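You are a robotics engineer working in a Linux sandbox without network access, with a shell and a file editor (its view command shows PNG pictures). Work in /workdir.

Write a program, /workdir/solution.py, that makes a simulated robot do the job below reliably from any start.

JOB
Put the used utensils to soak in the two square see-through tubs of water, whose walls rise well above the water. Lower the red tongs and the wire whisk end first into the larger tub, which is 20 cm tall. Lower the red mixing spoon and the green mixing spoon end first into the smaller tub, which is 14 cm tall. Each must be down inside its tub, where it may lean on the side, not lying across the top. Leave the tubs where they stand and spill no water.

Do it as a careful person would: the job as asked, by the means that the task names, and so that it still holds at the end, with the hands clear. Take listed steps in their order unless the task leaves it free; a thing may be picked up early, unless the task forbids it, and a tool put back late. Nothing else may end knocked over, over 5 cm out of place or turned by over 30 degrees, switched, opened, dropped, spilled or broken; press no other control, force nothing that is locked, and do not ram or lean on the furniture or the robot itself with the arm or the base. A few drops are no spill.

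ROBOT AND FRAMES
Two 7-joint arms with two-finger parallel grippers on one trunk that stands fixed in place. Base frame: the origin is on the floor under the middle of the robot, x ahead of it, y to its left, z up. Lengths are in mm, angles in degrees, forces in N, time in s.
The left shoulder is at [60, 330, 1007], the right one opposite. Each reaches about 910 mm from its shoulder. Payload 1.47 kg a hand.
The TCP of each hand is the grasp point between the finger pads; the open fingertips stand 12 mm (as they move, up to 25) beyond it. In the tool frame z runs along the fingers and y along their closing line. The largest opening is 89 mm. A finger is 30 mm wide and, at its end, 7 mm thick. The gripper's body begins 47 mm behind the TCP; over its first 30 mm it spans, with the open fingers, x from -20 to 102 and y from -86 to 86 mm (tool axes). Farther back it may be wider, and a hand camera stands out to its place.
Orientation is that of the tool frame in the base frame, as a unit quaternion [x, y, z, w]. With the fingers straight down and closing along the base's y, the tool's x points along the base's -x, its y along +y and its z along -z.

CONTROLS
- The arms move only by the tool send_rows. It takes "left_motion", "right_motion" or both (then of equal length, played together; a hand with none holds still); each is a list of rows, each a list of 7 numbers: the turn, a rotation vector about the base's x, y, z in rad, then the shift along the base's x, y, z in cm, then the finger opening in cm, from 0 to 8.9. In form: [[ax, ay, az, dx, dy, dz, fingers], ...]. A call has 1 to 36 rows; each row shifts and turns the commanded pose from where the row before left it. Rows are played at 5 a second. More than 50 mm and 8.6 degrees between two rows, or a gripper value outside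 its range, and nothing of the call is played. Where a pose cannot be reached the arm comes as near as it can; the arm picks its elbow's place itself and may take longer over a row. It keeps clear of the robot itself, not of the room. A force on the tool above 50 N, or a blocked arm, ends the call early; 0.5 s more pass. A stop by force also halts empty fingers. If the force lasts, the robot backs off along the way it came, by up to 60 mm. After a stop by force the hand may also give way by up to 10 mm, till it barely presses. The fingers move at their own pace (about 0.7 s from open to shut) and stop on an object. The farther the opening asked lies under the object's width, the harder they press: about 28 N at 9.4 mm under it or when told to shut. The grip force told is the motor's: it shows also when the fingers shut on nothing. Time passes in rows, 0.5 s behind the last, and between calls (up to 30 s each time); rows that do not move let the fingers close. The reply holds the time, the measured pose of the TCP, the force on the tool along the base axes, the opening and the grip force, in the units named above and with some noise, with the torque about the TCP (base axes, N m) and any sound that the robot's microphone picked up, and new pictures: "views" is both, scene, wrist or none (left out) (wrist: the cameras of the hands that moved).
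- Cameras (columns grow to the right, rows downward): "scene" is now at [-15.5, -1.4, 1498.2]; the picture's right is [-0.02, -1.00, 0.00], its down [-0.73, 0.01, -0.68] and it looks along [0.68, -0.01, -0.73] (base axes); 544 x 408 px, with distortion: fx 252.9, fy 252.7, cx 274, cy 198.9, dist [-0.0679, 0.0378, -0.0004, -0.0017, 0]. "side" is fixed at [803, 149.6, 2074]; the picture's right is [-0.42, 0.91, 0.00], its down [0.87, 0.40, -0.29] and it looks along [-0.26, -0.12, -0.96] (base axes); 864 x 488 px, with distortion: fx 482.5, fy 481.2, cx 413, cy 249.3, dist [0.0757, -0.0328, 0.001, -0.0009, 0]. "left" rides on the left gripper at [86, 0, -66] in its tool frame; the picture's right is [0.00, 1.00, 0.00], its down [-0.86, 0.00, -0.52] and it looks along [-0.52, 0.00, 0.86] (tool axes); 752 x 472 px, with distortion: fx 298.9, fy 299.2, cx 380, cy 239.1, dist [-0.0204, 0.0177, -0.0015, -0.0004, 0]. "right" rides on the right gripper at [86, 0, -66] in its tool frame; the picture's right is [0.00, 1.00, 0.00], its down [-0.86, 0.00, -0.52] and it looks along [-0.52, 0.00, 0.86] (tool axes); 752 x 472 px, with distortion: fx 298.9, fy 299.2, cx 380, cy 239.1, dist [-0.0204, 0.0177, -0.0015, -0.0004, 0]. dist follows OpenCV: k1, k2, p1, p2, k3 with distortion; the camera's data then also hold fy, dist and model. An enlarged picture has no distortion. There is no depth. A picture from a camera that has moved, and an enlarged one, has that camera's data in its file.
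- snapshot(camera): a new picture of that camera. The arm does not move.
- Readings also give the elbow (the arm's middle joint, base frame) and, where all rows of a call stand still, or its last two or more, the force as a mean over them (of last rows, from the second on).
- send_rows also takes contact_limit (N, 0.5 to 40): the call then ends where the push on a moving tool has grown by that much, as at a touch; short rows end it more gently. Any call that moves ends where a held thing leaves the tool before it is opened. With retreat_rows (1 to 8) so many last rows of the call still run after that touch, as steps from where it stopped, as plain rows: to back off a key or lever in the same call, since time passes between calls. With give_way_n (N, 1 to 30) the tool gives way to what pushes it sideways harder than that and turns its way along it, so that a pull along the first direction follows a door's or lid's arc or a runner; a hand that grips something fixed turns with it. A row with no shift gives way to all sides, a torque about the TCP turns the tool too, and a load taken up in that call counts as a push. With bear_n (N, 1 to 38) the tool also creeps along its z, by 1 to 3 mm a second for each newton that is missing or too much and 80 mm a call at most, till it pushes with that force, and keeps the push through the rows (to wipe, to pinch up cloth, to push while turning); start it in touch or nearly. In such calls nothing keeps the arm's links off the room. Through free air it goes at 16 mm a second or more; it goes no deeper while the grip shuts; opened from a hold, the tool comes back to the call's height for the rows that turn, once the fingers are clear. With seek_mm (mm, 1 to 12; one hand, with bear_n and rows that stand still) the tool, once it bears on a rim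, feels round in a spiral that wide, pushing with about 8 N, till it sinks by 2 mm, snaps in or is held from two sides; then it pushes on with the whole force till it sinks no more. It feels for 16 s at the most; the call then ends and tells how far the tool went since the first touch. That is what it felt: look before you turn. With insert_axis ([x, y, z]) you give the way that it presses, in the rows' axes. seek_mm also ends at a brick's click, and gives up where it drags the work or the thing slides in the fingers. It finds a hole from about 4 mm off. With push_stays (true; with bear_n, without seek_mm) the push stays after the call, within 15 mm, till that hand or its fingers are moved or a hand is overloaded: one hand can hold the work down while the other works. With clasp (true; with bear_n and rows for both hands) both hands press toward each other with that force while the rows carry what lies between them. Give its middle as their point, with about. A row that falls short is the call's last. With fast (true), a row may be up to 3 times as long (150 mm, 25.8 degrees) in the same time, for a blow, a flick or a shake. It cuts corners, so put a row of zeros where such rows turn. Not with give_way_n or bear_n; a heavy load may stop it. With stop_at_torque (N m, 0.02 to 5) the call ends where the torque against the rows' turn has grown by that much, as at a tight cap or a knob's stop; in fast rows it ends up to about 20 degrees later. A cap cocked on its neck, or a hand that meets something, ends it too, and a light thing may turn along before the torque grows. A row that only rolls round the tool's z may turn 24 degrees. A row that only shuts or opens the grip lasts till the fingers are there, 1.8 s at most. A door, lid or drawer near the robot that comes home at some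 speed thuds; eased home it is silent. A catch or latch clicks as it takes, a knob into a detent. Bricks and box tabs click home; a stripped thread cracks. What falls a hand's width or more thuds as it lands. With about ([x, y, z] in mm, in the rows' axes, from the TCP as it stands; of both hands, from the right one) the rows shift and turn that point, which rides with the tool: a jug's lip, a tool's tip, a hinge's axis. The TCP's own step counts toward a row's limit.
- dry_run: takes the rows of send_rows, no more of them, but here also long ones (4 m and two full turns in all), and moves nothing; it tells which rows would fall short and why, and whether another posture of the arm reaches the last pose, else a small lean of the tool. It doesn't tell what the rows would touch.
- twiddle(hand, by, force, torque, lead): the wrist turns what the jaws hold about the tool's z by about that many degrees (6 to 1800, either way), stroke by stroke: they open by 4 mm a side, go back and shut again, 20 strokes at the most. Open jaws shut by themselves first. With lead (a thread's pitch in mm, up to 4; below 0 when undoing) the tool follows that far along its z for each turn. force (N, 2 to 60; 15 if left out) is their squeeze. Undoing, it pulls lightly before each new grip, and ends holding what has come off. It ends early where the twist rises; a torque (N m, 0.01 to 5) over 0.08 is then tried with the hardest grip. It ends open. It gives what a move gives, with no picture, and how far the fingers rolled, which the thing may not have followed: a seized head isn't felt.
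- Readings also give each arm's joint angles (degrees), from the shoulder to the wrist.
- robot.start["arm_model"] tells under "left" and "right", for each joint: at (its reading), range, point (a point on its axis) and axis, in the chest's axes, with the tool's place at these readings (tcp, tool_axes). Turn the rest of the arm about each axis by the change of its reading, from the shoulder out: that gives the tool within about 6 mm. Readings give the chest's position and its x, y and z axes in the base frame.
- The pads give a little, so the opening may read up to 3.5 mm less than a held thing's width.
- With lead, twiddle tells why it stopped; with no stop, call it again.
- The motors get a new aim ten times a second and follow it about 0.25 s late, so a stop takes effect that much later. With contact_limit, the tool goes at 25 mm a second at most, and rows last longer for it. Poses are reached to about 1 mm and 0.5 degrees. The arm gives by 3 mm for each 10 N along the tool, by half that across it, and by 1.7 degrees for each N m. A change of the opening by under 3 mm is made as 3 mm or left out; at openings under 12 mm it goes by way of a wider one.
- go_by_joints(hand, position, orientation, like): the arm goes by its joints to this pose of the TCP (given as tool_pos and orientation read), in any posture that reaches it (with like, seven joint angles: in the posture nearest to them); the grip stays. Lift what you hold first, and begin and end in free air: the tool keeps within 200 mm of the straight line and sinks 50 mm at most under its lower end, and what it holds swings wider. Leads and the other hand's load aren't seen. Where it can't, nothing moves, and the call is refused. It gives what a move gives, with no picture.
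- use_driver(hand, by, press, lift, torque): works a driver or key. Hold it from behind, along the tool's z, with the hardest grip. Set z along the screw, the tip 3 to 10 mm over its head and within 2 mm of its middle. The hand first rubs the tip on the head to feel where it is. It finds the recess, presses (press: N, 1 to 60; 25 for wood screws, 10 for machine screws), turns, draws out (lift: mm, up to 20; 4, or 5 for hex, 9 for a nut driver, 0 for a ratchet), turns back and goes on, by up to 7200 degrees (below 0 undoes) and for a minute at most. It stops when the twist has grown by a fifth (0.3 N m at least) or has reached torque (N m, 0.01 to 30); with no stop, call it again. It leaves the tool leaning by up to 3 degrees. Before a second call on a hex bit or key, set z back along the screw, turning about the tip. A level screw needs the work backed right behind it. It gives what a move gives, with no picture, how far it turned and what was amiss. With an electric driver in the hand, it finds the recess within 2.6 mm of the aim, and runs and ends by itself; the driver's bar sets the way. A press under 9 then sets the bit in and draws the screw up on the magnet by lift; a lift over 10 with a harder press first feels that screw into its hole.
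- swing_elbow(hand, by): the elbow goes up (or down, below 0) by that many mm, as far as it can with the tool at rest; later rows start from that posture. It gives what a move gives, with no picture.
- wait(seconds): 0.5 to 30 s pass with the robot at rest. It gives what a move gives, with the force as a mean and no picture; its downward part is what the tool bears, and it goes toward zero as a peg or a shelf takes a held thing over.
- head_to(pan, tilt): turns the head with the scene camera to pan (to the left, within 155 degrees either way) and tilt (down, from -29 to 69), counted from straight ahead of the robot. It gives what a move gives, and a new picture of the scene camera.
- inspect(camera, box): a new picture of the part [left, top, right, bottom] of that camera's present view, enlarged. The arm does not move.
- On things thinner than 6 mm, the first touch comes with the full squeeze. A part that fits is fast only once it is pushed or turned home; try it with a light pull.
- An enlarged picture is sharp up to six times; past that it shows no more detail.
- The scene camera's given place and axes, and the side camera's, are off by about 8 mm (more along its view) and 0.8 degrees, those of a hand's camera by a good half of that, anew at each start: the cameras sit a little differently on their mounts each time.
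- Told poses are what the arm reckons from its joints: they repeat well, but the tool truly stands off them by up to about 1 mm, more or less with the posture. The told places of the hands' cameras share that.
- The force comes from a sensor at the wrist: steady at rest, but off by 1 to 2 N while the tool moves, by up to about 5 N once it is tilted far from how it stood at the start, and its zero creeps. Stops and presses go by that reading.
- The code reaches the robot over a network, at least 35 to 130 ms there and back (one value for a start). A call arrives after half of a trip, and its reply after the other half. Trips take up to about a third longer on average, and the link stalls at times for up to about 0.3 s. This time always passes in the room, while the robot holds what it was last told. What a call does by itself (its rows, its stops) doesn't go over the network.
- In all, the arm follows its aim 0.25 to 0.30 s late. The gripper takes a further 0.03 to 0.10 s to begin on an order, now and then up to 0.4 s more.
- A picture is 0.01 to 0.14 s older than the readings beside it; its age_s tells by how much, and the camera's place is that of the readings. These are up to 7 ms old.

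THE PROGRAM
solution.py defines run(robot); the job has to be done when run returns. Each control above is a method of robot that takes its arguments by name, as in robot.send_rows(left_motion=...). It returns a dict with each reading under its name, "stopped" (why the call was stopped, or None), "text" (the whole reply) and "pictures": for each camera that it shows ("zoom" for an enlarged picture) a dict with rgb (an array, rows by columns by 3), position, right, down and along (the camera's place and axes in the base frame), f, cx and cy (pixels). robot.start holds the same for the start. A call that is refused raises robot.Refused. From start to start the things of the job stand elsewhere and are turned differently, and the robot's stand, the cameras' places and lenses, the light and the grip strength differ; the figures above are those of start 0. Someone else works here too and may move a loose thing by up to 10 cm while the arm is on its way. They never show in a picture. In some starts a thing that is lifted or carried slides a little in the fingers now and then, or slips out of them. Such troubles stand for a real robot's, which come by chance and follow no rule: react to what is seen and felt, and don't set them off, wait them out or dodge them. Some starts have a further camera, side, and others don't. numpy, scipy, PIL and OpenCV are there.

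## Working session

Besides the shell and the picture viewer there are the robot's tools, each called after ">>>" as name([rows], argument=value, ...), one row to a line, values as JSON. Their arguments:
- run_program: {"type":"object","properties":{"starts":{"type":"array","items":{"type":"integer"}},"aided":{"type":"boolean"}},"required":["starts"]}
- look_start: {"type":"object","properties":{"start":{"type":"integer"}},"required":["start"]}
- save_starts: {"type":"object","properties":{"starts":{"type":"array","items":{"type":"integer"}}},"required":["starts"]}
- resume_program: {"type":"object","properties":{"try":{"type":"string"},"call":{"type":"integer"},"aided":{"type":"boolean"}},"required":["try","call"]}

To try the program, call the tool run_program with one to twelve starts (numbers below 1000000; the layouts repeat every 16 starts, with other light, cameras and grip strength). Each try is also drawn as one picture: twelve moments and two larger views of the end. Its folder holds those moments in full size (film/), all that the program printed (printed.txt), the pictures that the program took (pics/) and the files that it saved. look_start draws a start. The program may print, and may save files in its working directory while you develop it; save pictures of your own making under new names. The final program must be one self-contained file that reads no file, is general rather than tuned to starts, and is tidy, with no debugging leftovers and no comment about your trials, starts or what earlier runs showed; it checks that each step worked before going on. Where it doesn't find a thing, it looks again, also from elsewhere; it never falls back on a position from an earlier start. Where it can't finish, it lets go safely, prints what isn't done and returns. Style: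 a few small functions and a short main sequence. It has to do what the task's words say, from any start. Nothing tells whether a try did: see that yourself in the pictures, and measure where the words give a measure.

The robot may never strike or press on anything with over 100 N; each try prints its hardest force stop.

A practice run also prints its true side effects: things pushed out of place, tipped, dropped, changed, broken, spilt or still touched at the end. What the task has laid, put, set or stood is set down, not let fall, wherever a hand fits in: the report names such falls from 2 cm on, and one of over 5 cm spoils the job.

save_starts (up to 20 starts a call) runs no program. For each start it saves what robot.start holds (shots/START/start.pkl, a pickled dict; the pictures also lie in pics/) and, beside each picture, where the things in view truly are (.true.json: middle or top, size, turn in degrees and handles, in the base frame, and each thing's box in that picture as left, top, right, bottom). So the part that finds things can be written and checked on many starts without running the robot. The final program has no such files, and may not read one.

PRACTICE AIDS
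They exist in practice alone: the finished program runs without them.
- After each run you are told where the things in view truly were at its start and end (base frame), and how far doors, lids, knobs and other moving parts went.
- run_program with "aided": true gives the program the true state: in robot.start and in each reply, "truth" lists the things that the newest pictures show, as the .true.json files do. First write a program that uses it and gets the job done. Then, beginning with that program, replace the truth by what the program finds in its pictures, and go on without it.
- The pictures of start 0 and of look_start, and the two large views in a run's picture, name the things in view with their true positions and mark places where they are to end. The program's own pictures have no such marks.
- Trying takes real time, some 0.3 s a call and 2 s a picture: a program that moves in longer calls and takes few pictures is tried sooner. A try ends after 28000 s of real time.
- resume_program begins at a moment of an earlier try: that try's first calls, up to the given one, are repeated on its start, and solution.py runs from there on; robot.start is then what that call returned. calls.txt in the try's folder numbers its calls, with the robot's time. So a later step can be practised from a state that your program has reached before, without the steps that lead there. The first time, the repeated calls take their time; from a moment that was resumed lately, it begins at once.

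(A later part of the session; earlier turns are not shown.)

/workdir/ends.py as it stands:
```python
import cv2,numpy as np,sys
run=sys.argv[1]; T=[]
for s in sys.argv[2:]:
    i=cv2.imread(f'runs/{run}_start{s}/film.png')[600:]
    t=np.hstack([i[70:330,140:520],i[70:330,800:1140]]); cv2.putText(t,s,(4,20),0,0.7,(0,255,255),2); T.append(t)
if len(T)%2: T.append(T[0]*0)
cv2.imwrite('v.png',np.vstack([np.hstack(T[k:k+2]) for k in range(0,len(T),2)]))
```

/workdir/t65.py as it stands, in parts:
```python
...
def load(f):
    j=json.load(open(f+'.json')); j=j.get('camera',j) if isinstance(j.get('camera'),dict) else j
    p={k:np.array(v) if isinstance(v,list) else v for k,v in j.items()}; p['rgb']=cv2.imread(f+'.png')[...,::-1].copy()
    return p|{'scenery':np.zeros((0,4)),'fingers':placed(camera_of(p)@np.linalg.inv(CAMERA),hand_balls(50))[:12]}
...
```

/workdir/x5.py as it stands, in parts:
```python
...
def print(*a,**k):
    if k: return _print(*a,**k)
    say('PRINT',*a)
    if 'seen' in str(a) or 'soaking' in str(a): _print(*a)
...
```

View /workdir/v1.png

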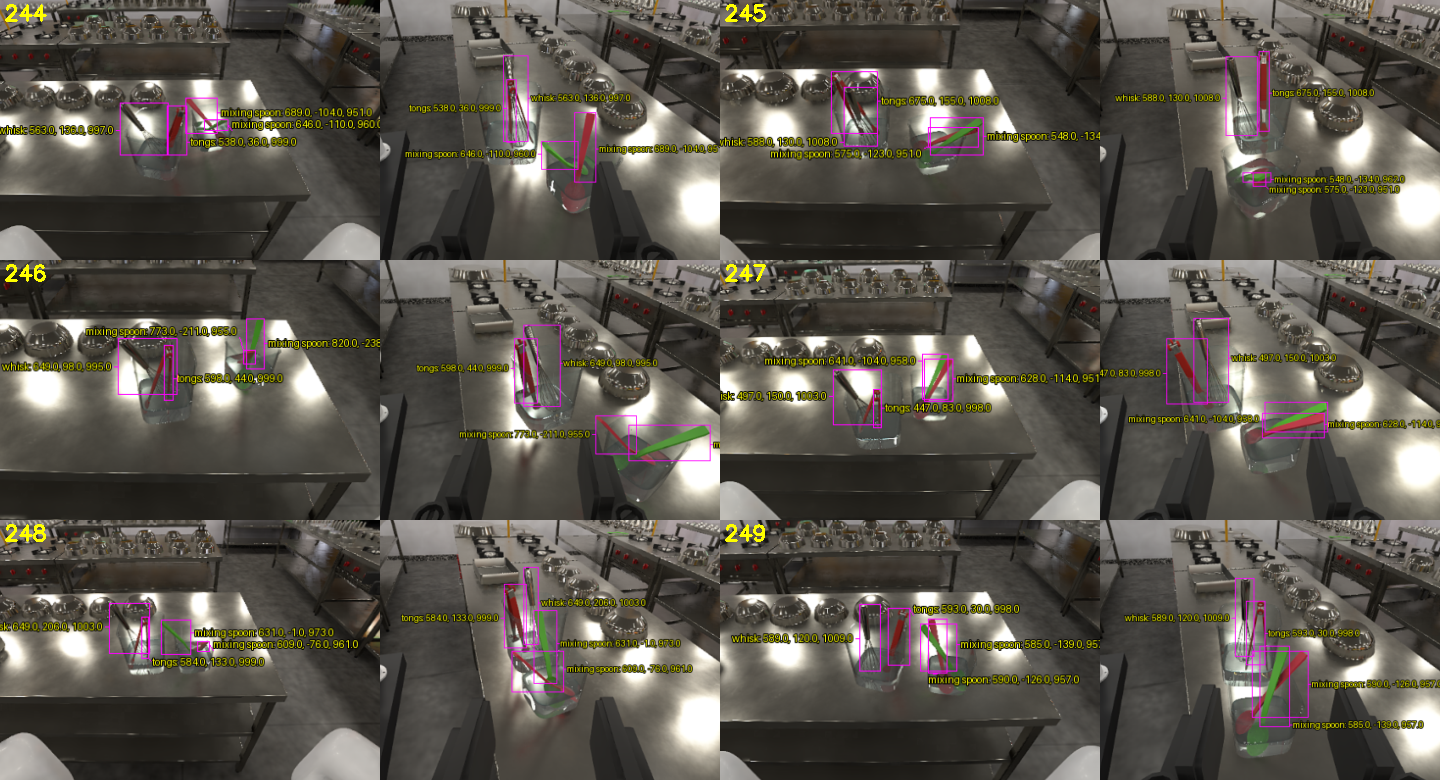

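View /workdir/v2.png

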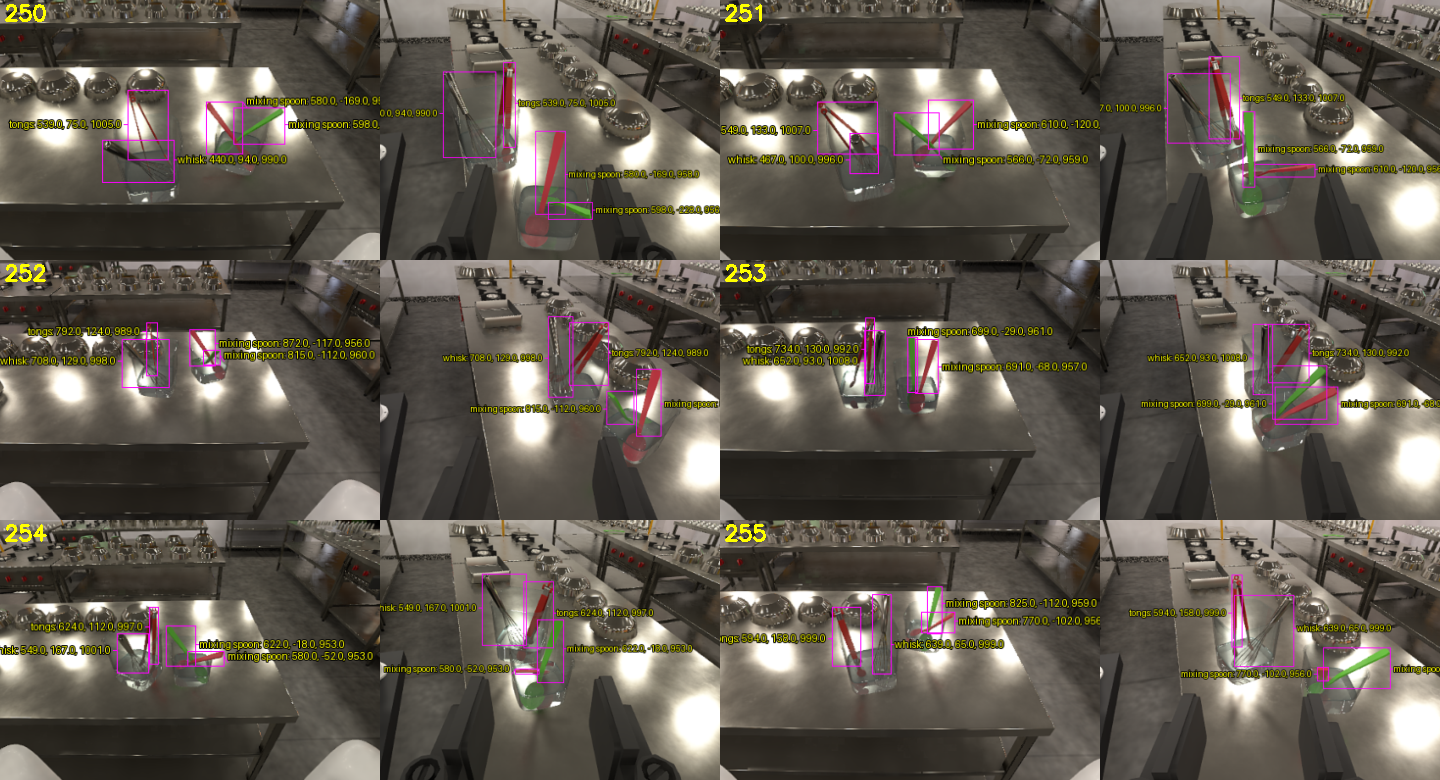

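```bash
cd /workdir && python3 - <<'E'
import json
L=json.load(open('layouts.json'))
print(type(L), list(L)[:3] if isinstance(L,dict) else len(L)); print(L['15'] if isinstance(L,dict) else L[15])
E
grep -n -iE "refus|stopp|left the tool" runs/037_start255/calls.txt | cut -c1-220 | head -30; head -5 runs/037_start255/calls.txt | cut -c1-200
```

```text
<class 'dict'> ['0', '1', '2']
{'green': [639.0, -388.0, 28.0], 'red': [624.0, -244.0, 0.0], 'tongs': [624.0, 263.0, 12.0], 'whisk': [549.0, 592.0, 150.0], 'large': [630.0, 100.0, -90.0], 'small': [804.0, -89.0, 76.0]}
1 1.2 s head_to
2 2.9 s go_by_joints
3 4.6 s go_by_joints
4 6.5 s go_by_joints
5 9.0 s go_by_joints
```

View /workdir/runs/037_start255/film.png

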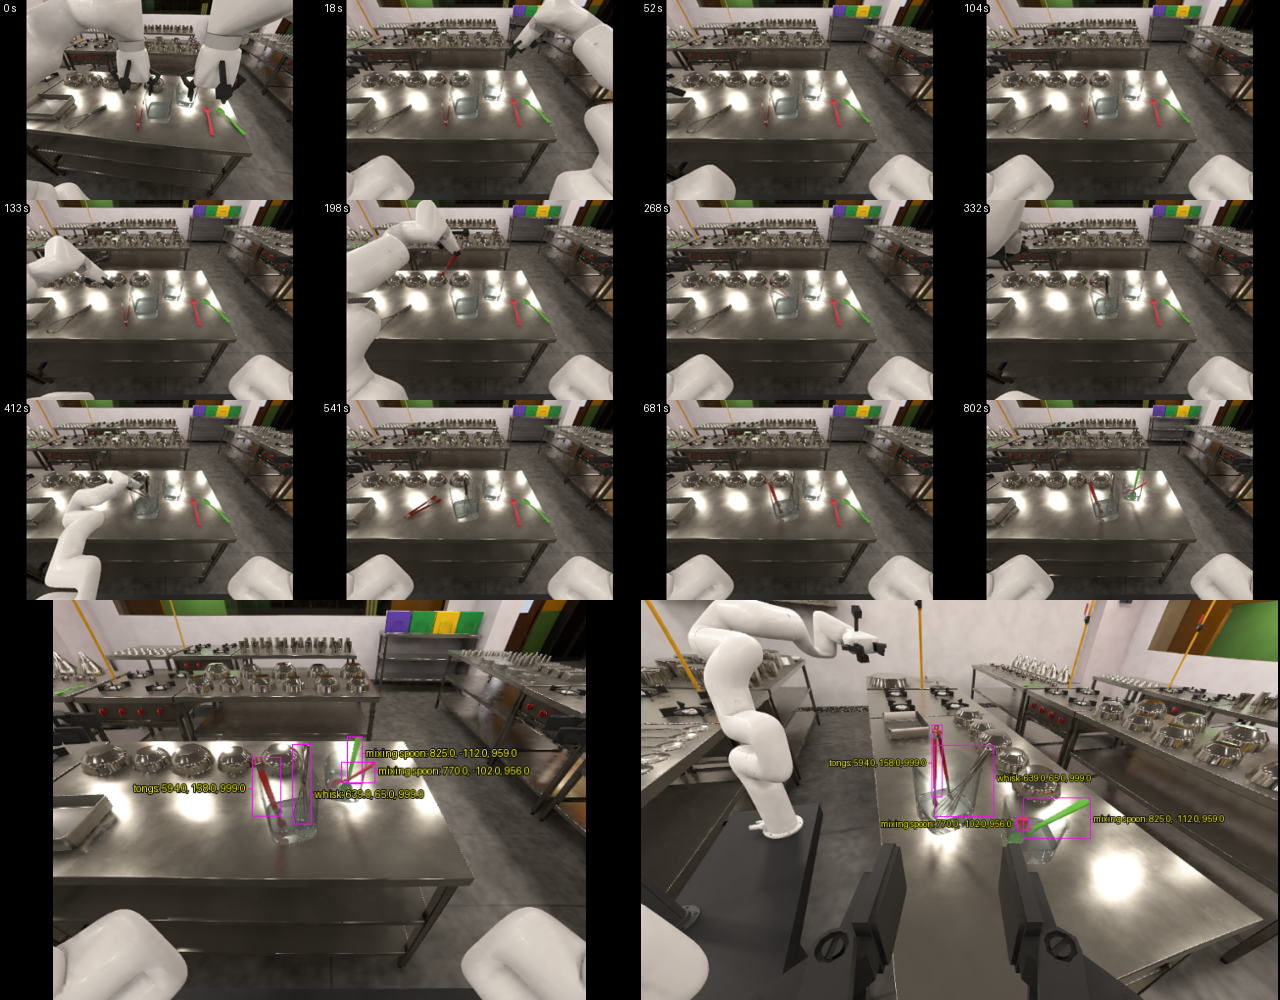

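```bash
cd /workdir && cat > chk.py <<'E'
import json,numpy as np,sys
L=json.load(open('layouts.json'))
def chk(s,*P):
    l=L[str(s%16)]; out=[]
    for p,t,rim,h in zip(P,('large','large','small','small'),(85,85,75,75),(200,200,140,140)):
        a=np.radians(l[t][2]); d=np.array(p[:2])-l[t][:2]; u=np.abs([d@(np.cos(a),np.sin(a)),d@(-np.sin(a),np.cos(a))]).max()
        out.append('%3.0f/%d z%3.0f/%d%s'%(u,rim,p[2]-860,h,'' if u<rim and p[2]-860<h else ' !!'))
    print(s,' | '.join(out))
E
python3 - <<'E'
import sys; sys.path.insert(0,'/workdir')
from chk import chk
chk(244,(538,36,999),(563,136,997),(689,-104,951),(646,-110,960))
chk(245,(675,155,1008),(588,130,1008),(575,-123,951),(548,-134,962))
chk(246,(598,44,999),(649,98,995),(773,-211,955),(820,-238,951))
chk(247,(447,83,998),(497,150,1003),(628,-114,951),(641,-104,958))
chk(248,(584,133,999),(649,206,1003),(609,-76,961),(631,-1,973))
chk(249,(593,30,998),(589,120,1009),(590,-126,957),(585,-139,957))
chk(250,(539,75,1005),(440,94,990),(580,-169,958),(598,-228,956))
chk(251,(549,133,1007),(467,100,996),(610,-120,956),(566,-72,959))
chk(252,(792,124,989),(708,129,998),(872,-117,956),(815,-112,960))
chk(253,(734,130,992),(652,93,1008),(691,-68,957),(699,-29,961))
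chk(254,(624,112,997),(549,167,1001),(580,-52,953),(622,-18,953))
chk(255,(594,158,999),(639,65,999),(770,-102,956),(825,-112,959))
E
```

```text
244  54/85 z139/200 |  49/85 z137/200 |  15/75 z 91/140 |  29/75 z100/140
245  24/85 z148/200 |  66/85 z148/200 |  17/75 z 91/140 |  43/75 z102/140
246  53/85 z139/200 |  41/85 z135/200 |  28/75 z 95/140 |  14/75 z 91/140
247  49/85 z138/200 |  59/85 z143/200 |  17/75 z 91/140 |  30/75 z 98/140
248  53/85 z139/200 |  56/85 z143/200 |  28/75 z101/140 |  48/75 z113/140
249  52/85 z138/200 |  33/85 z149/200 |  33/75 z 97/140 |  20/75 z 97/140
250  60/85 z145/200 |  35/85 z130/200 |  28/75 z 98/140 |  30/75 z 96/140
251  43/85 z147/200 |  44/85 z136/200 |  30/75 z 96/140 |  28/75 z 99/140
252  28/85 z129/200 |  56/85 z138/200 |  25/75 z 96/140 |  26/75 z100/140
253  29/85 z132/200 |  56/85 z148/200 |  30/75 z 97/140 |  32/75 z101/140
254  48/85 z137/200 |  45/85 z141/200 |  21/75 z 93/140 |  21/75 z 93/140
255  58/85 z139/200 |  35/85 z139/200 |  30/75 z 96/140 |  26/75 z 99/140
```

>>> run_program(starts=[240,241,242,256,257,258,259,260,261,262,263,264])

```text
start 240: the program ran to its end; ended at 930 s after 428 calls; force stops 0; side effects: none; picture: runs/038_start240/film.png
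truly, at the start (base frame, mm): tongs middle [579.0, 345.0, 875.0], turned -99.0 degrees; whisk middle [818.0, 303.0, 888.0], turned -97.0 degrees; mixing spoon middle [614.0, -317.0, 869.0], turned 6.0 degrees; mixing spoon middle [506.0, -435.0, 868.0], turned 12.0 degrees; clear tub middle [516.0, 52.0, 960.0], turned -9.0 degrees
truly, at the end (base frame, mm): tongs middle [571.0, 55.0, 999.0], turned 173.0 degrees; tub top [516.0, 52.0, 864.0], turned -9.0 degrees; whisk middle [514.0, 117.0, 1006.0], turned -113.0 degrees; mixing spoon middle [812.0, -158.0, 956.0], turned -14.0 degrees; mixing spoon middle [854.0, -162.0, 951.0], turned 151.0 degrees
the fingers did not come down on the table beside the whisk
the left hand did not get there: stopped in row 20 (left hand): the held thing left the tool; the commanded pose is now the measured one
the left hand did not get there: stopped in row 28 (left hand): the held thing left the tool; the commanded pose is now the measured one
the right hand did not get there: stopped in row 7 (right hand): the held thing left the tool; the commanded pose is now the measured one
All four utensils are soaking.

start 241: the program ran to its end; ended at 640 s after 278 calls; force stops 0; side effects: none; picture: runs/038_start241/film.png
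truly, at the start (base frame, mm): tongs middle [581.0, 178.0, 875.0], turned 109.0 degrees; whisk middle [599.0, 552.0, 888.0], turned -120.0 degrees; mixing spoon middle [671.0, -236.0, 869.0], turned -2.0 degrees; mixing spoon middle [599.0, -388.0, 869.0], turned -23.0 degrees; clear tub middle [535.0, -98.0, 930.0], turned -21.0 degrees
truly, at the end (base frame, mm): tongs middle [729.0, 108.0, 1002.0], turned -91.0 degrees; whisk middle [745.0, 57.0, 984.0], turned -2.0 degrees; mixing spoon middle [528.0, -78.0, 952.0], turned -69.0 degrees; mixing spoon middle [545.0, -71.0, 958.0], turned -81.0 degrees
the handle of the tongs is not where it was
All four utensils are soaking.

start 242: the program ran to its end; ended at 434 s after 195 calls; force stops 0; side effects: none; picture: runs/038_start242/film.png
truly, at the start (base frame, mm): tongs middle [590.0, 319.0, 875.0], turned -174.0 degrees; whisk middle [654.0, 539.0, 888.0], turned -172.0 degrees; mixing spoon middle [564.0, -190.0, 869.0], turned 174.0 degrees; mixing spoon middle [538.0, -318.0, 869.0], turned -12.0 degrees; clear tub middle [429.0, 148.0, 960.0], turned 179.0 degrees
truly, at the end (base frame, mm): tongs middle [405.0, 96.0, 1002.0], turned 122.0 degrees; whisk middle [433.0, 193.0, 1009.0], turned -67.0 degrees; mixing spoon middle [687.0, 49.0, 957.0], turned -138.0 degrees; mixing spoon middle [630.0, 36.0, 951.0], turned 17.0 degrees
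All four utensils are soaking.

start 256: the program ran to its end; ended at 481 s after 224 calls; force stops 0; side effects: none; picture: runs/038_start256/film.png
truly, at the start (base frame, mm): tongs middle [579.0, 345.0, 875.0], turned -99.0 degrees; whisk middle [818.0, 303.0, 888.0], turned -97.0 degrees; mixing spoon middle [614.0, -317.0, 869.0], turned 6.0 degrees; mixing spoon middle [506.0, -435.0, 868.0], turned 12.0 degrees; clear tub middle [516.0, 52.0, 960.0], turned -9.0 degrees
truly, at the end (base frame, mm): tongs middle [567.0, 29.0, 999.0], turned 119.0 degrees; tub top [516.0, 52.0, 864.0], turned -9.0 degrees; whisk middle [537.0, 101.0, 1010.0], turned -124.0 degrees; mixing spoon middle [830.0, -183.0, 959.0], turned 109.0 degrees; mixing spoon middle [864.0, -149.0, 959.0], turned -157.0 degrees
All four utensils are soaking.

start 257: the program ran to its end; ended at 616 s after 288 calls; force stops 0; side effects: none; picture: runs/038_start257/film.png
truly, at the start (base frame, mm): tongs middle [581.0, 178.0, 875.0], turned 109.0 degrees; whisk middle [599.0, 552.0, 888.0], turned -120.0 degrees; mixing spoon middle [671.0, -236.0, 869.0], turned -2.0 degrees; mixing spoon middle [599.0, -388.0, 869.0], turned -23.0 degrees; clear tub middle [535.0, -98.0, 930.0], turned -21.0 degrees
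truly, at the end (base frame, mm): tongs middle [753.0, 120.0, 997.0], turned -46.0 degrees; whisk middle [724.0, 61.0, 999.0], turned -23.0 degrees; mixing spoon middle [530.0, -74.0, 952.0], turned -68.0 degrees; mixing spoon middle [525.0, -81.0, 954.0], turned -67.0 degrees
the handle of the whisk is not where it was
All four utensils are soaking.

start 258: the program ran to its end; ended at 521 s after 246 calls; force stops 0; side effects: none; picture: runs/038_start258/film.png
truly, at the start (base frame, mm): tongs middle [590.0, 319.0, 875.0], turned -174.0 degrees; whisk middle [654.0, 539.0, 888.0], turned -172.0 degrees; mixing spoon middle [564.0, -190.0, 869.0], turned 174.0 degrees; mixing spoon middle [538.0, -318.0, 869.0], turned -12.0 degrees; clear tub middle [429.0, 148.0, 960.0], turned 179.0 degrees
truly, at the end (base frame, mm): tongs middle [415.0, 84.0, 1003.0], turned 137.0 degrees; whisk middle [441.0, 165.0, 1009.0], turned -92.0 degrees; mixing spoon middle [646.0, 62.0, 952.0], turned -72.0 degrees; mixing spoon middle [627.0, 37.0, 951.0], turned 18.0 degrees
the fingers did not come down on the table beside the tongs
All four utensils are soaking.

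start 259: the program ran to its end; ended at 470 s after 209 calls; force stops 0; side effects: none; picture: runs/038_start259/film.png
truly, at the start (base frame, mm): tongs middle [811.0, 196.0, 875.0], turned 1.0 degrees; whisk middle [666.0, 436.0, 888.0], turned -74.0 degrees; mixing spoon middle [610.0, -290.0, 869.0], turned 0.0 degrees; mixing spoon middle [635.0, -425.0, 869.0], turned -150.0 degrees; clear tub middle [538.0, 62.0, 960.0], turned 79.0 degrees
truly, at the end (base frame, mm): tongs middle [582.0, 12.0, 999.0], turned 160.0 degrees; whisk middle [512.0, 105.0, 994.0], turned -66.0 degrees; mixing spoon middle [871.0, -219.0, 952.0], turned 110.0 degrees; mixing spoon middle [892.0, -194.0, 954.0], turned -153.0 degrees
All four utensils are soaking.

start 260: the program ran to its end; ended at 472 s after 208 calls; force stops 0; side effects: none; picture: runs/038_start260/film.png
truly, at the start (base frame, mm): tongs middle [610.0, 260.0, 875.0], turned 13.0 degrees; whisk middle [693.0, 517.0, 888.0], turned 13.0 degrees; mixing spoon middle [466.0, -191.0, 869.0], turned -111.0 degrees; mixing spoon middle [707.0, -387.0, 869.0], turned 29.0 degrees; clear tub middle [546.0, 90.0, 960.0], turned -104.0 degrees
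truly, at the end (base frame, mm): tongs middle [536.0, 74.0, 999.0], turned 103.0 degrees; whisk middle [609.0, 133.0, 1006.0], turned -132.0 degrees; mixing spoon middle [674.0, -94.0, 958.0], turned -85.0 degrees; mixing spoon middle [671.0, -152.0, 959.0], turned 113.0 degrees
All four utensils are soaking.

start 261: the program ran to its end; ended at 526 s after 237 calls; force stops 0; side effects: none; picture: runs/038_start261/film.png
truly, at the start (base frame, mm): tongs middle [671.0, 261.0, 875.0], turned 177.0 degrees; whisk middle [607.0, 464.0, 888.0], turned -81.0 degrees; mixing spoon middle [508.0, -246.0, 868.0], turned 0.0 degrees; mixing spoon middle [728.0, -321.0, 869.0], turned 92.0 degrees; clear tub middle [654.0, 131.0, 960.0], turned 179.0 degrees
truly, at the end (base frame, mm): tongs middle [691.0, 128.0, 1008.0], turned -125.0 degrees; whisk middle [610.0, 104.0, 1009.0], turned 30.0 degrees; mixing spoon middle [592.0, -79.0, 952.0], turned -108.0 degrees; mixing spoon middle [559.0, -133.0, 957.0], turned 88.0 degrees
the fingers missed the whisk
All four utensils are soaking.

start 262: the program ran to its end; ended at 480 s after 215 calls; force stops 0; side effects: none; picture: runs/038_start262/film.png
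truly, at the start (base frame, mm): tongs middle [493.0, 119.0, 875.0], turned 80.0 degrees; whisk middle [806.0, 364.0, 888.0], turned 88.0 degrees; mixing spoon middle [560.0, -290.0, 869.0], turned 0.0 degrees; mixing spoon middle [578.0, -434.0, 869.0], turned 168.0 degrees
truly, at the end (base frame, mm): tongs middle [600.0, 47.0, 999.0], turned 20.0 degrees; whisk middle [674.0, 104.0, 997.0], turned -96.0 degrees; mixing spoon middle [770.0, -225.0, 955.0], turned -34.0 degrees; mixing spoon middle [823.0, -236.0, 952.0], turned 160.0 degrees
the red spoon is not seen in the hand
All four utensils are soaking.

start 263: the program ran to its end; ended at 535 s after 230 calls; force stops 0; side effects: none; picture: runs/038_start263/film.png
truly, at the start (base frame, mm): tongs middle [662.0, 232.0, 875.0], turned -176.0 degrees; whisk middle [715.0, 404.0, 888.0], turned 20.0 degrees; mixing spoon middle [561.0, -275.0, 869.0], turned 1.0 degrees; mixing spoon middle [782.0, -385.0, 869.0], turned 13.0 degrees; clear tub middle [496.0, 91.0, 960.0], turned 3.0 degrees; clear tub middle [611.0, -100.0, 930.0], turned 179.0 degrees
truly, at the end (base frame, mm): tongs middle [554.0, 68.0, 1003.0], turned -143.0 degrees; whisk middle [473.0, 120.0, 988.0], turned -104.0 degrees; mixing spoon middle [584.0, -112.0, 959.0], turned 1.0 degrees; mixing spoon middle [628.0, -114.0, 951.0], turned 138.0 degrees
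the fingers missed the tongs
All four utensils are soaking.

start 264: the program ran to its end; ended at 625 s after 281 calls; force stops 0; side effects: none; picture: runs/038_start264/film.png
truly, at the start (base frame, mm): tongs middle [663.0, 343.0, 875.0], turned -6.0 degrees; whisk middle [687.0, 481.0, 888.0], turned -161.0 degrees; mixing spoon middle [668.0, -215.0, 869.0], turned -4.0 degrees; mixing spoon middle [664.0, -320.0, 869.0], turned -163.0 degrees
truly, at the end (base frame, mm): tongs middle [591.0, 192.0, 994.0], turned -27.0 degrees; whisk middle [680.0, 100.0, 1008.0], turned 142.0 degrees; mixing spoon middle [607.0, -24.0, 958.0], turned -11.0 degrees; mixing spoon middle [650.0, -64.0, 951.0], turned 140.0 degrees
the green spoon is not seen in the hand
All four utensils are soaking.
```

```bash
cd /workdir && python3 - <<'E'
import sys; sys.path.insert(0,'/workdir')
from chk import chk
chk(240,(571,55,999),(514,117,1006),(812,-158,956),(854,-162,951))
chk(241,(729,108,1002),(745,57,984),(528,-78,952),(545,-71,958))
chk(242,(405,96,1002),(433,193,1009),(687,49,957),(630,36,951))
chk(256,(567,29,999),(537,101,1010),(830,-183,959),(864,-149,959))
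chk(257,(753,120,997),(724,61,999),(530,-74,952),(525,-81,954))
chk(258,(415,84,1003),(441,165,1009),(646,62,952),(627,37,951))
chk(259,(582,12,999),(512,105,994),(871,-219,952),(892,-194,954))
chk(260,(536,74,999),(609,133,1006),(674,-94,958),(671,-152,959))
chk(261,(691,128,1008),(610,104,1009),(592,-79,952),(559,-133,957))
chk(262,(600,47,999),(674,104,997),(770,-225,955),(823,-236,952))
chk(263,(554,68,1003),(473,120,988),(584,-112,959),(628,-114,951))
chk(264,(591,192,994),(680,100,1008),(607,-24,958),(650,-64,951))
E
python3 ends.py 038 240 241 242 256 257 258 && cp v.png v1.png && python3 ends.py 038 259 260 261 262 263 264 && cp v.png v2.png; ls runs/038_start262/pics | tail -60 | tr '\n' ' '
```

```text
240  54/85 z139/200 |  64/85 z146/200 |  25/75 z 96/140 |  15/75 z 91/140
241  63/85 z142/200 |  32/85 z124/200 |  16/75 z 92/140 |  29/75 z 98/140
242  52/85 z142/200 |  45/85 z149/200 |  30/75 z 97/140 |  17/75 z 91/140
256  54/85 z139/200 |  52/85 z150/200 |  29/75 z 99/140 |  28/75 z 99/140
257  51/85 z137/200 |  42/85 z139/200 |  21/75 z 92/140 |  15/75 z 94/140
258  64/85 z143/200 |  17/85 z149/200 |  16/75 z 92/140 |  20/75 z 91/140
259  53/85 z139/200 |  37/85 z134/200 |  17/75 z 92/140 |  23/75 z 94/140
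260  18/85 z139/200 |  57/85 z146/200 |  27/75 z 98/140 |  29/75 z 99/140
261  37/85 z148/200 |  44/85 z149/200 |  18/75 z 92/140 |  32/75 z 97/140
262  51/85 z139/200 |  43/85 z137/200 |  28/75 z 95/140 |  17/75 z 92/140
263  57/85 z143/200 |  30/85 z128/200 |  27/75 z 99/140 |  17/75 z 91/140
264  46/85 z134/200 |  52/85 z148/200 |  29/75 z 98/140 |  18/75 z 91/140
141_zoom.json 141_zoom.png 143_zoom.json 143_zoom.png 154_left.json 154_left.png 158_zoom.json 158_zoom.png 159_zoom.json 159_zoom.png 171_zoom.json 171_zoom.png 172_zoom.json 172_zoom.png 174_right.json 174_right.png 176_right.json 176_right.png 178_right.json 178_right.png 180_zoom.json 180_zoom.png 182_zoom.json 182_zoom.png 194_left.json 194_left.png 198_zoom.json 198_zoom.png 199_zoom.json 199_zoom.png 203_zoom.json 203_zoom.png 204_zoom.json 204_zoom.png 212_zoom.json 212_zoom.png 213_zoom.json 213_zoom.png 215_right.json 215_right.png 218_right.json 218_right.png 220_zoom.json 220_zoom.png 221_zoom.json 221_zoom.png 229_right.json 229_right.png 234_zoom.json 234_zoom.png 235_zoom.json 235_zoom.png 238_zoom.json 238_zoom.png 239_zoom.json 239_zoom.png 247_zoom.json 247_zoom.png 248_zoom.json 248_zoom.png 
```

View /workdir/v1.png

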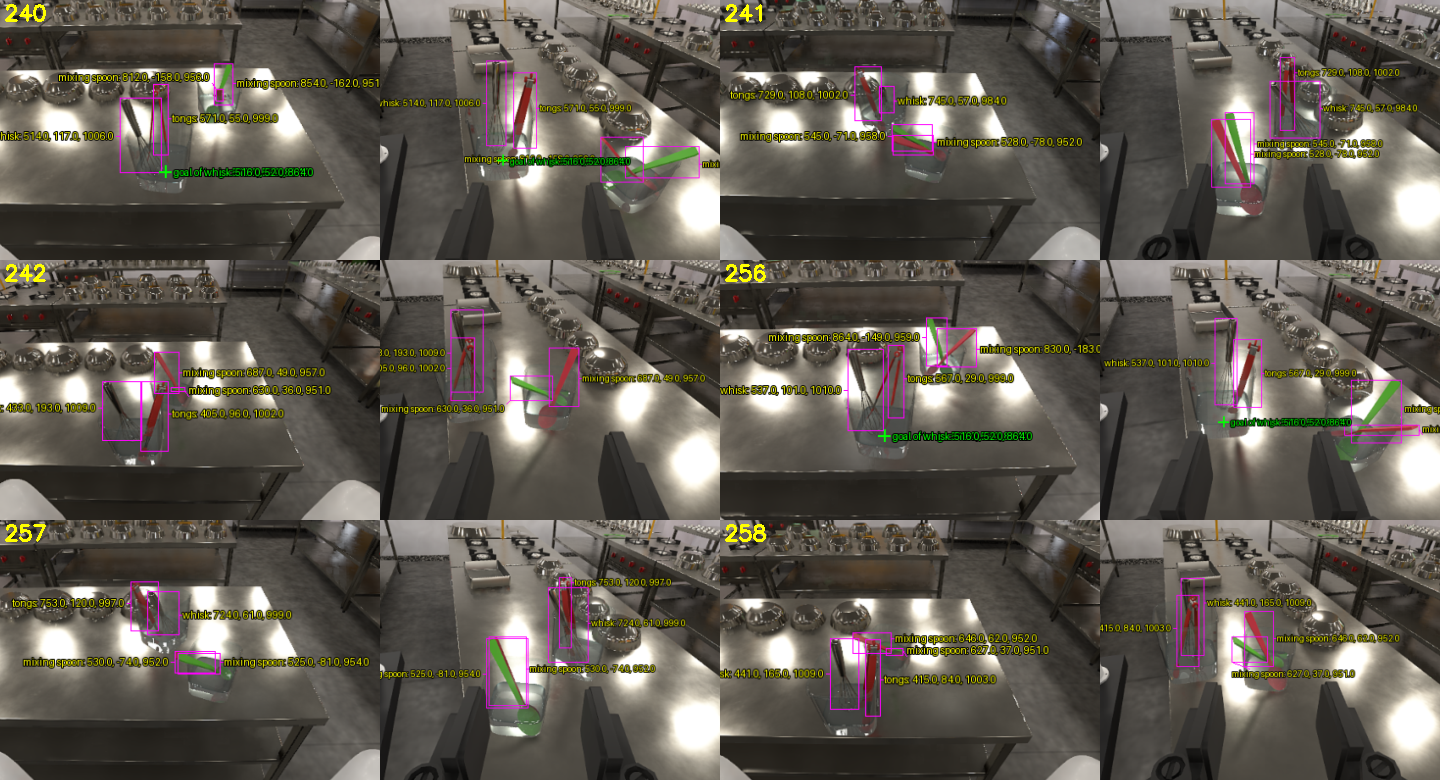

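View /workdir/v2.png

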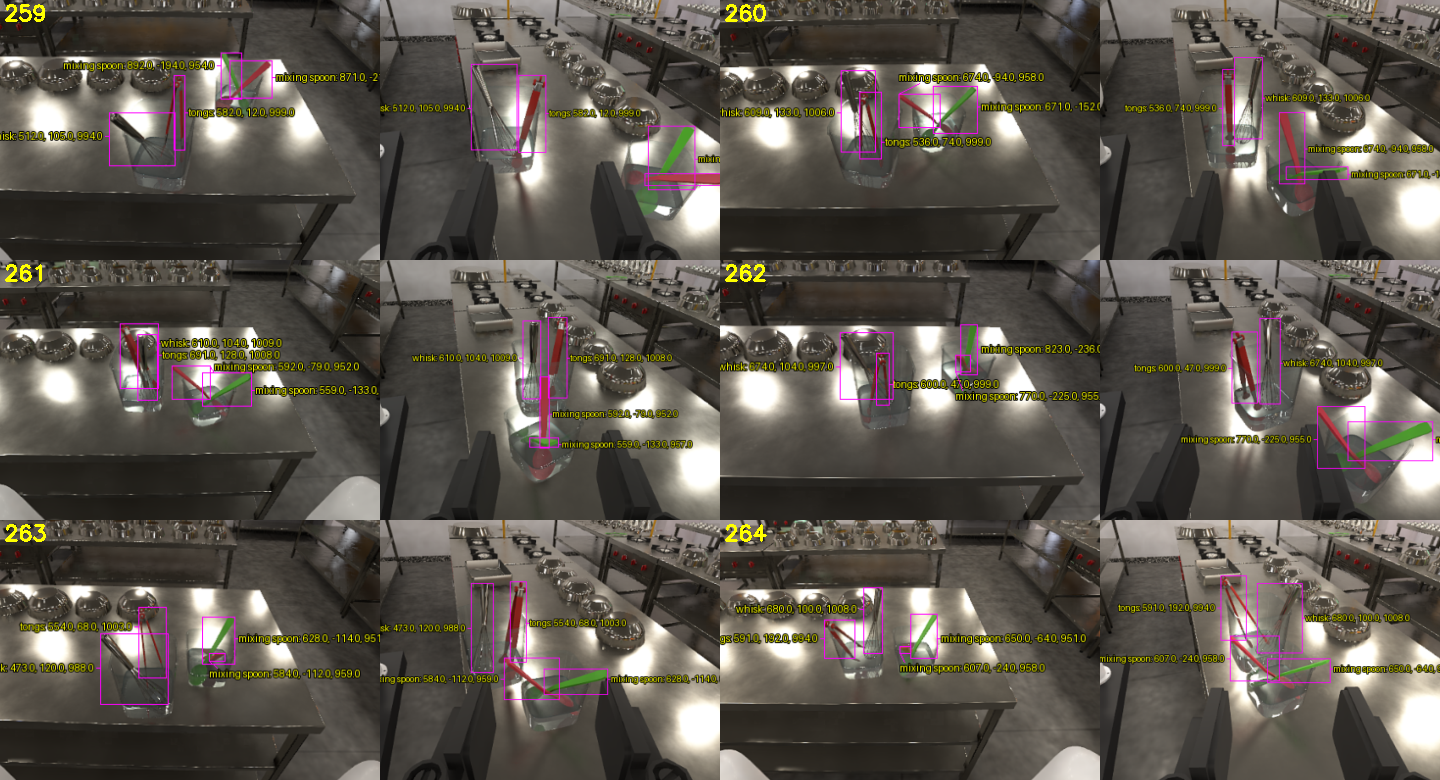

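```bash
cd /workdir && ls runs/038_start264/pics/*.png | xargs -n1 basename | tail -32 | tr '\n' ' '; python3 - <<'E'
import cv2,numpy as np,glob
def row(d,names):
    T=[]
    for n in names:
        i=cv2.imread(f'{d}/pics/{n}.png'); i=cv2.resize(i,(int(i.shape[1]*240/i.shape[0]),240)); cv2.putText(i,n,(4,20),0,0.6,(0,255,255),2); T.append(i)
    r=np.hstack(T); return np.pad(r,((0,0),(0,max(0,1500-r.shape[1])),(0,0)))[:,:1500]
R=[row('runs/038_start262',['180_zoom','182_zoom','194_left','198_zoom']),row('runs/038_start262',['199_zoom','203_zoom','204_zoom','212_zoom'])]
cv2.imwrite('v.png',np.vstack(R))
E
sed -n 140,190p runs/038_start262/calls.txt | awk '{printf "%s:%s:%s  ",$1,$2,$4}'
```

```text
192_zoom.png 193_zoom.png 196_zoom.png 197_zoom.png 206_zoom.png 207_zoom.png 210_right.png 213_right.png 217_zoom.png 218_zoom.png 226_right.png 231_zoom.png 232_zoom.png 241_zoom.png 242_zoom.png 245_right.png 248_right.png 251_right.png 255_zoom.png 257_zoom.png 265_right.png 280_right.png 283_right.png 286_zoom.png 287_zoom.png 298_right.png 302_zoom.png 303_zoom.png 307_zoom.png 308_zoom.png 318_zoom.png 319_zoom.png 140:329.4:go_by_joints  141:332.0:go_by_joints  142:334.4:go_by_joints  143:336.1:go_by_joints  144:336.2:inspect  145:336.4:inspect  146:339.8:go_by_joints  147:339.9:snapshot  148:343.5:go_by_joints  149:343.6:snapshot  150:346.1:go_by_joints  151:346.2:snapshot  152:348.4:go_by_joints  153:359.6:inspect  154:359.7:inspect  155:360.9:send_rows  156:363.6:go_by_joints  157:365.1:go_by_joints  158:366.8:go_by_joints  159:368.5:go_by_joints  160:370.1:go_by_joints  161:371.9:send_rows  162:375.0:send_rows  163:377.7:send_rows  164:378.5:send_rows  165:378.6:snapshot  166:380.4:send_rows  167:388.3:send_rows  168:393.6:send_rows  169:393.7:inspect  170:393.8:inspect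  171:401.4:send_rows  172:405.5:send_rows  173:405.6:inspect  174:405.7:inspect  175:407.2:send_rows  176:409.3:send_rows  177:410.5:send_rows  178:412.0:send_rows  179:414.4:go_by_joints  180:416.6:go_by_joints  181:418.7:go_by_joints  182:418.8:inspect  183:418.9:inspect  184:422.3:go_by_joints  185:422.4:snapshot  186:425.1:go_by_joints  187:425.2:snapshot  188:427.6:go_by_joints  189:432.6:inspect  190:432.7:inspect  
```

View /workdir/v.png

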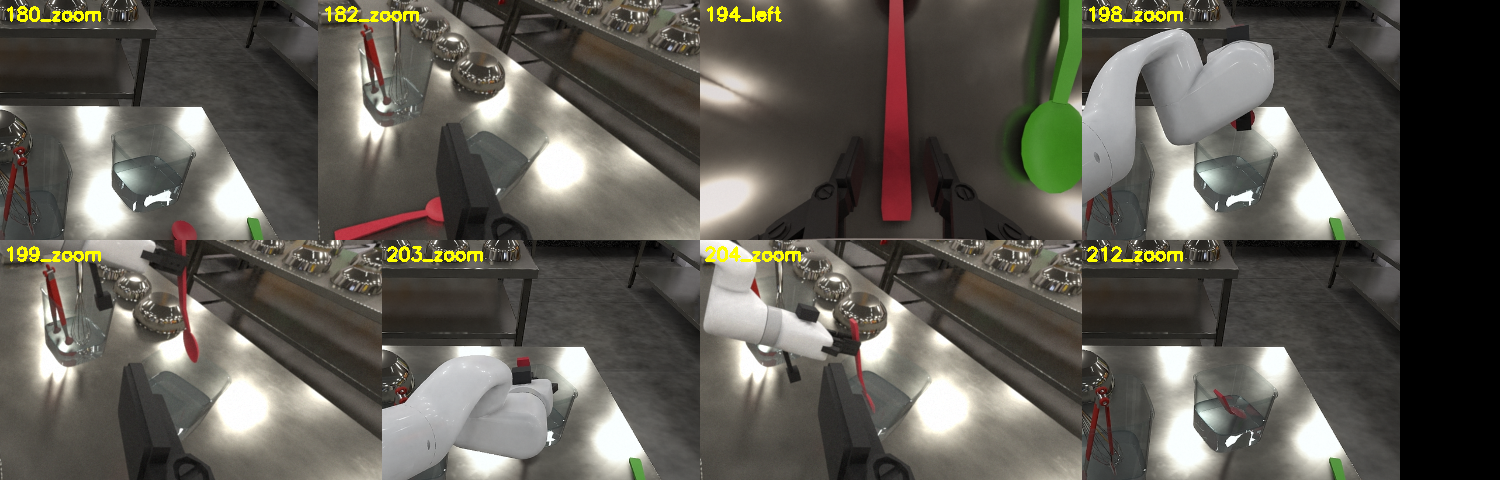

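```bash
cd /workdir && ls runs/038_start262/pics/*.png | xargs -n1 basename | sed -n 14,42p | tr '\n' ' '; echo; sed -n 95,146p runs/038_start262/calls.txt | awk '{printf "%s:%s:%s  ",$1,$2,$4}'; echo; sed -n 190,260p runs/038_start264/calls.txt | awk '{printf "%s:%s:%s  ",$1,$2,$4}'; python3 - <<'E'
import cv2,numpy as np,glob
def row(d,names):
    T=[]
    for n in names:
        i=cv2.imread(f'{d}/pics/{n}.png'); i=cv2.resize(i,(int(i.shape[1]*240/i.shape[0]),240)); cv2.putText(i,n,(4,20),0,0.6,(0,255,255),2); T.append(i)
    r=np.hstack(T); return np.pad(r,((0,0),(0,max(0,1800-r.shape[1])),(0,0)))[:,:1800]
R=[row('runs/038_start262',['141_zoom','143_zoom','154_left','158_zoom','159_zoom']),row('runs/038_start264',['217_zoom','218_zoom','226_right','231_zoom','232_zoom']),row('runs/038_start264',['255_zoom','257_zoom','265_right','280_right','283_right'])]
cv2.imwrite('v.png',np.vstack(R))
E
```

```text
031_right.png 037_left.png 039_left.png 043_right.png 046_right.png 050_left.png 052_left.png 055_left.png 057_zoom.png 059_zoom.png 070_right.png 075_zoom.png 076_zoom.png 081_zoom.png 082_zoom.png 091_zoom.png 092_zoom.png 095_left.png 097_left.png 099_zoom.png 101_zoom.png 110_left.png 115_zoom.png 116_zoom.png 121_zoom.png 122_zoom.png 129_zoom.png 130_zoom.png 133_right.png 
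95:228.8:inspect  96:238.0:send_rows  97:239.7:send_rows  98:243.9:send_rows  99:244.0:inspect  100:244.1:inspect  101:245.9:send_rows  102:248.0:send_rows  103:249.3:send_rows  104:250.1:send_rows  105:251.7:go_by_joints  106:253.2:go_by_joints  107:253.4:inspect  108:253.5:inspect  109:257.0:go_by_joints  110:257.2:snapshot  111:261.0:go_by_joints  112:261.1:snapshot  113:263.6:go_by_joints  114:265.2:go_by_joints  115:265.3:snapshot  116:267.0:go_by_joints  117:268.6:go_by_joints  118:280.0:inspect  119:280.1:inspect  120:281.4:send_rows  121:283.1:go_by_joints  122:285.2:go_by_joints  123:286.9:go_by_joints  124:288.5:go_by_joints  125:289.6:send_rows  126:292.6:send_rows  127:295.2:send_rows  128:296.1:send_rows  129:296.2:snapshot  130:297.9:send_rows  131:305.8:send_rows  132:309.0:send_rows  133:309.1:inspect  134:309.3:inspect  135:318.4:send_rows  136:321.4:send_rows  137:324.0:send_rows  138:325.5:send_rows  139:327.3:send_rows  140:329.4:go_by_joints  141:332.0:go_by_joints  142:334.4:go_by_joints  143:336.1:go_by_joints  144:336.2:inspect  145:336.4:inspect  146:339.8:go_by_joints  
190:434.3:send_rows  191:437.3:send_rows  192:439.8:send_rows  193:440.6:send_rows  194:440.7:snapshot  195:442.4:send_rows  196:450.4:send_rows  197:451.7:send_rows  198:451.8:inspect  199:451.8:inspect  200:460.8:send_rows  201:461.9:send_rows  202:464.2:send_rows  203:465.9:send_rows  204:467.7:send_rows  205:469.4:go_by_joints  206:471.1:go_by_joints  207:471.2:inspect  208:471.3:inspect  209:473.5:go_by_joints  210:475.9:go_by_joints  211:475.9:snapshot  212:477.6:go_by_joints  213:480.4:go_by_joints  214:480.4:snapshot  215:482.1:go_by_joints  216:484.0:go_by_joints  217:484.0:snapshot  218:485.2:go_by_joints  219:487.3:go_by_joints  220:490.1:go_by_joints  221:512.1:inspect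  222:512.2:inspect  223:513.5:send_rows  224:515.3:go_by_joints  225:517.8:go_by_joints  226:519.3:send_rows  227:522.3:send_rows  228:525.0:send_rows  229:525.9:send_rows  230:526.0:snapshot  231:527.5:send_rows  232:535.4:send_rows  233:538.2:send_rows  234:540.6:send_rows  235:542.1:send_rows  236:543.3:send_rows  237:545.1:send_rows  238:548.0:go_by_joints  239:550.0:go_by_joints  240:552.0:go_by_joints  241:554.0:go_by_joints  242:555.0:go_by_joints  243:557.1:go_by_joints  244:557.2:snapshot  245:558.8:go_by_joints  246:560.6:go_by_joints  247:560.7:snapshot  248:561.8:go_by_joints  249:563.9:go_by_joints  250:568.1:inspect  251:568.2:inspect  252:569.6:send_rows  253:571.6:go_by_joints  254:573.7:go_by_joints  255:575.7:go_by_joints  256:577.8:go_by_joints  257:579.1:send_rows  258:582.1:send_rows  259:584.8:send_rows  260:585.6:send_rows  
```

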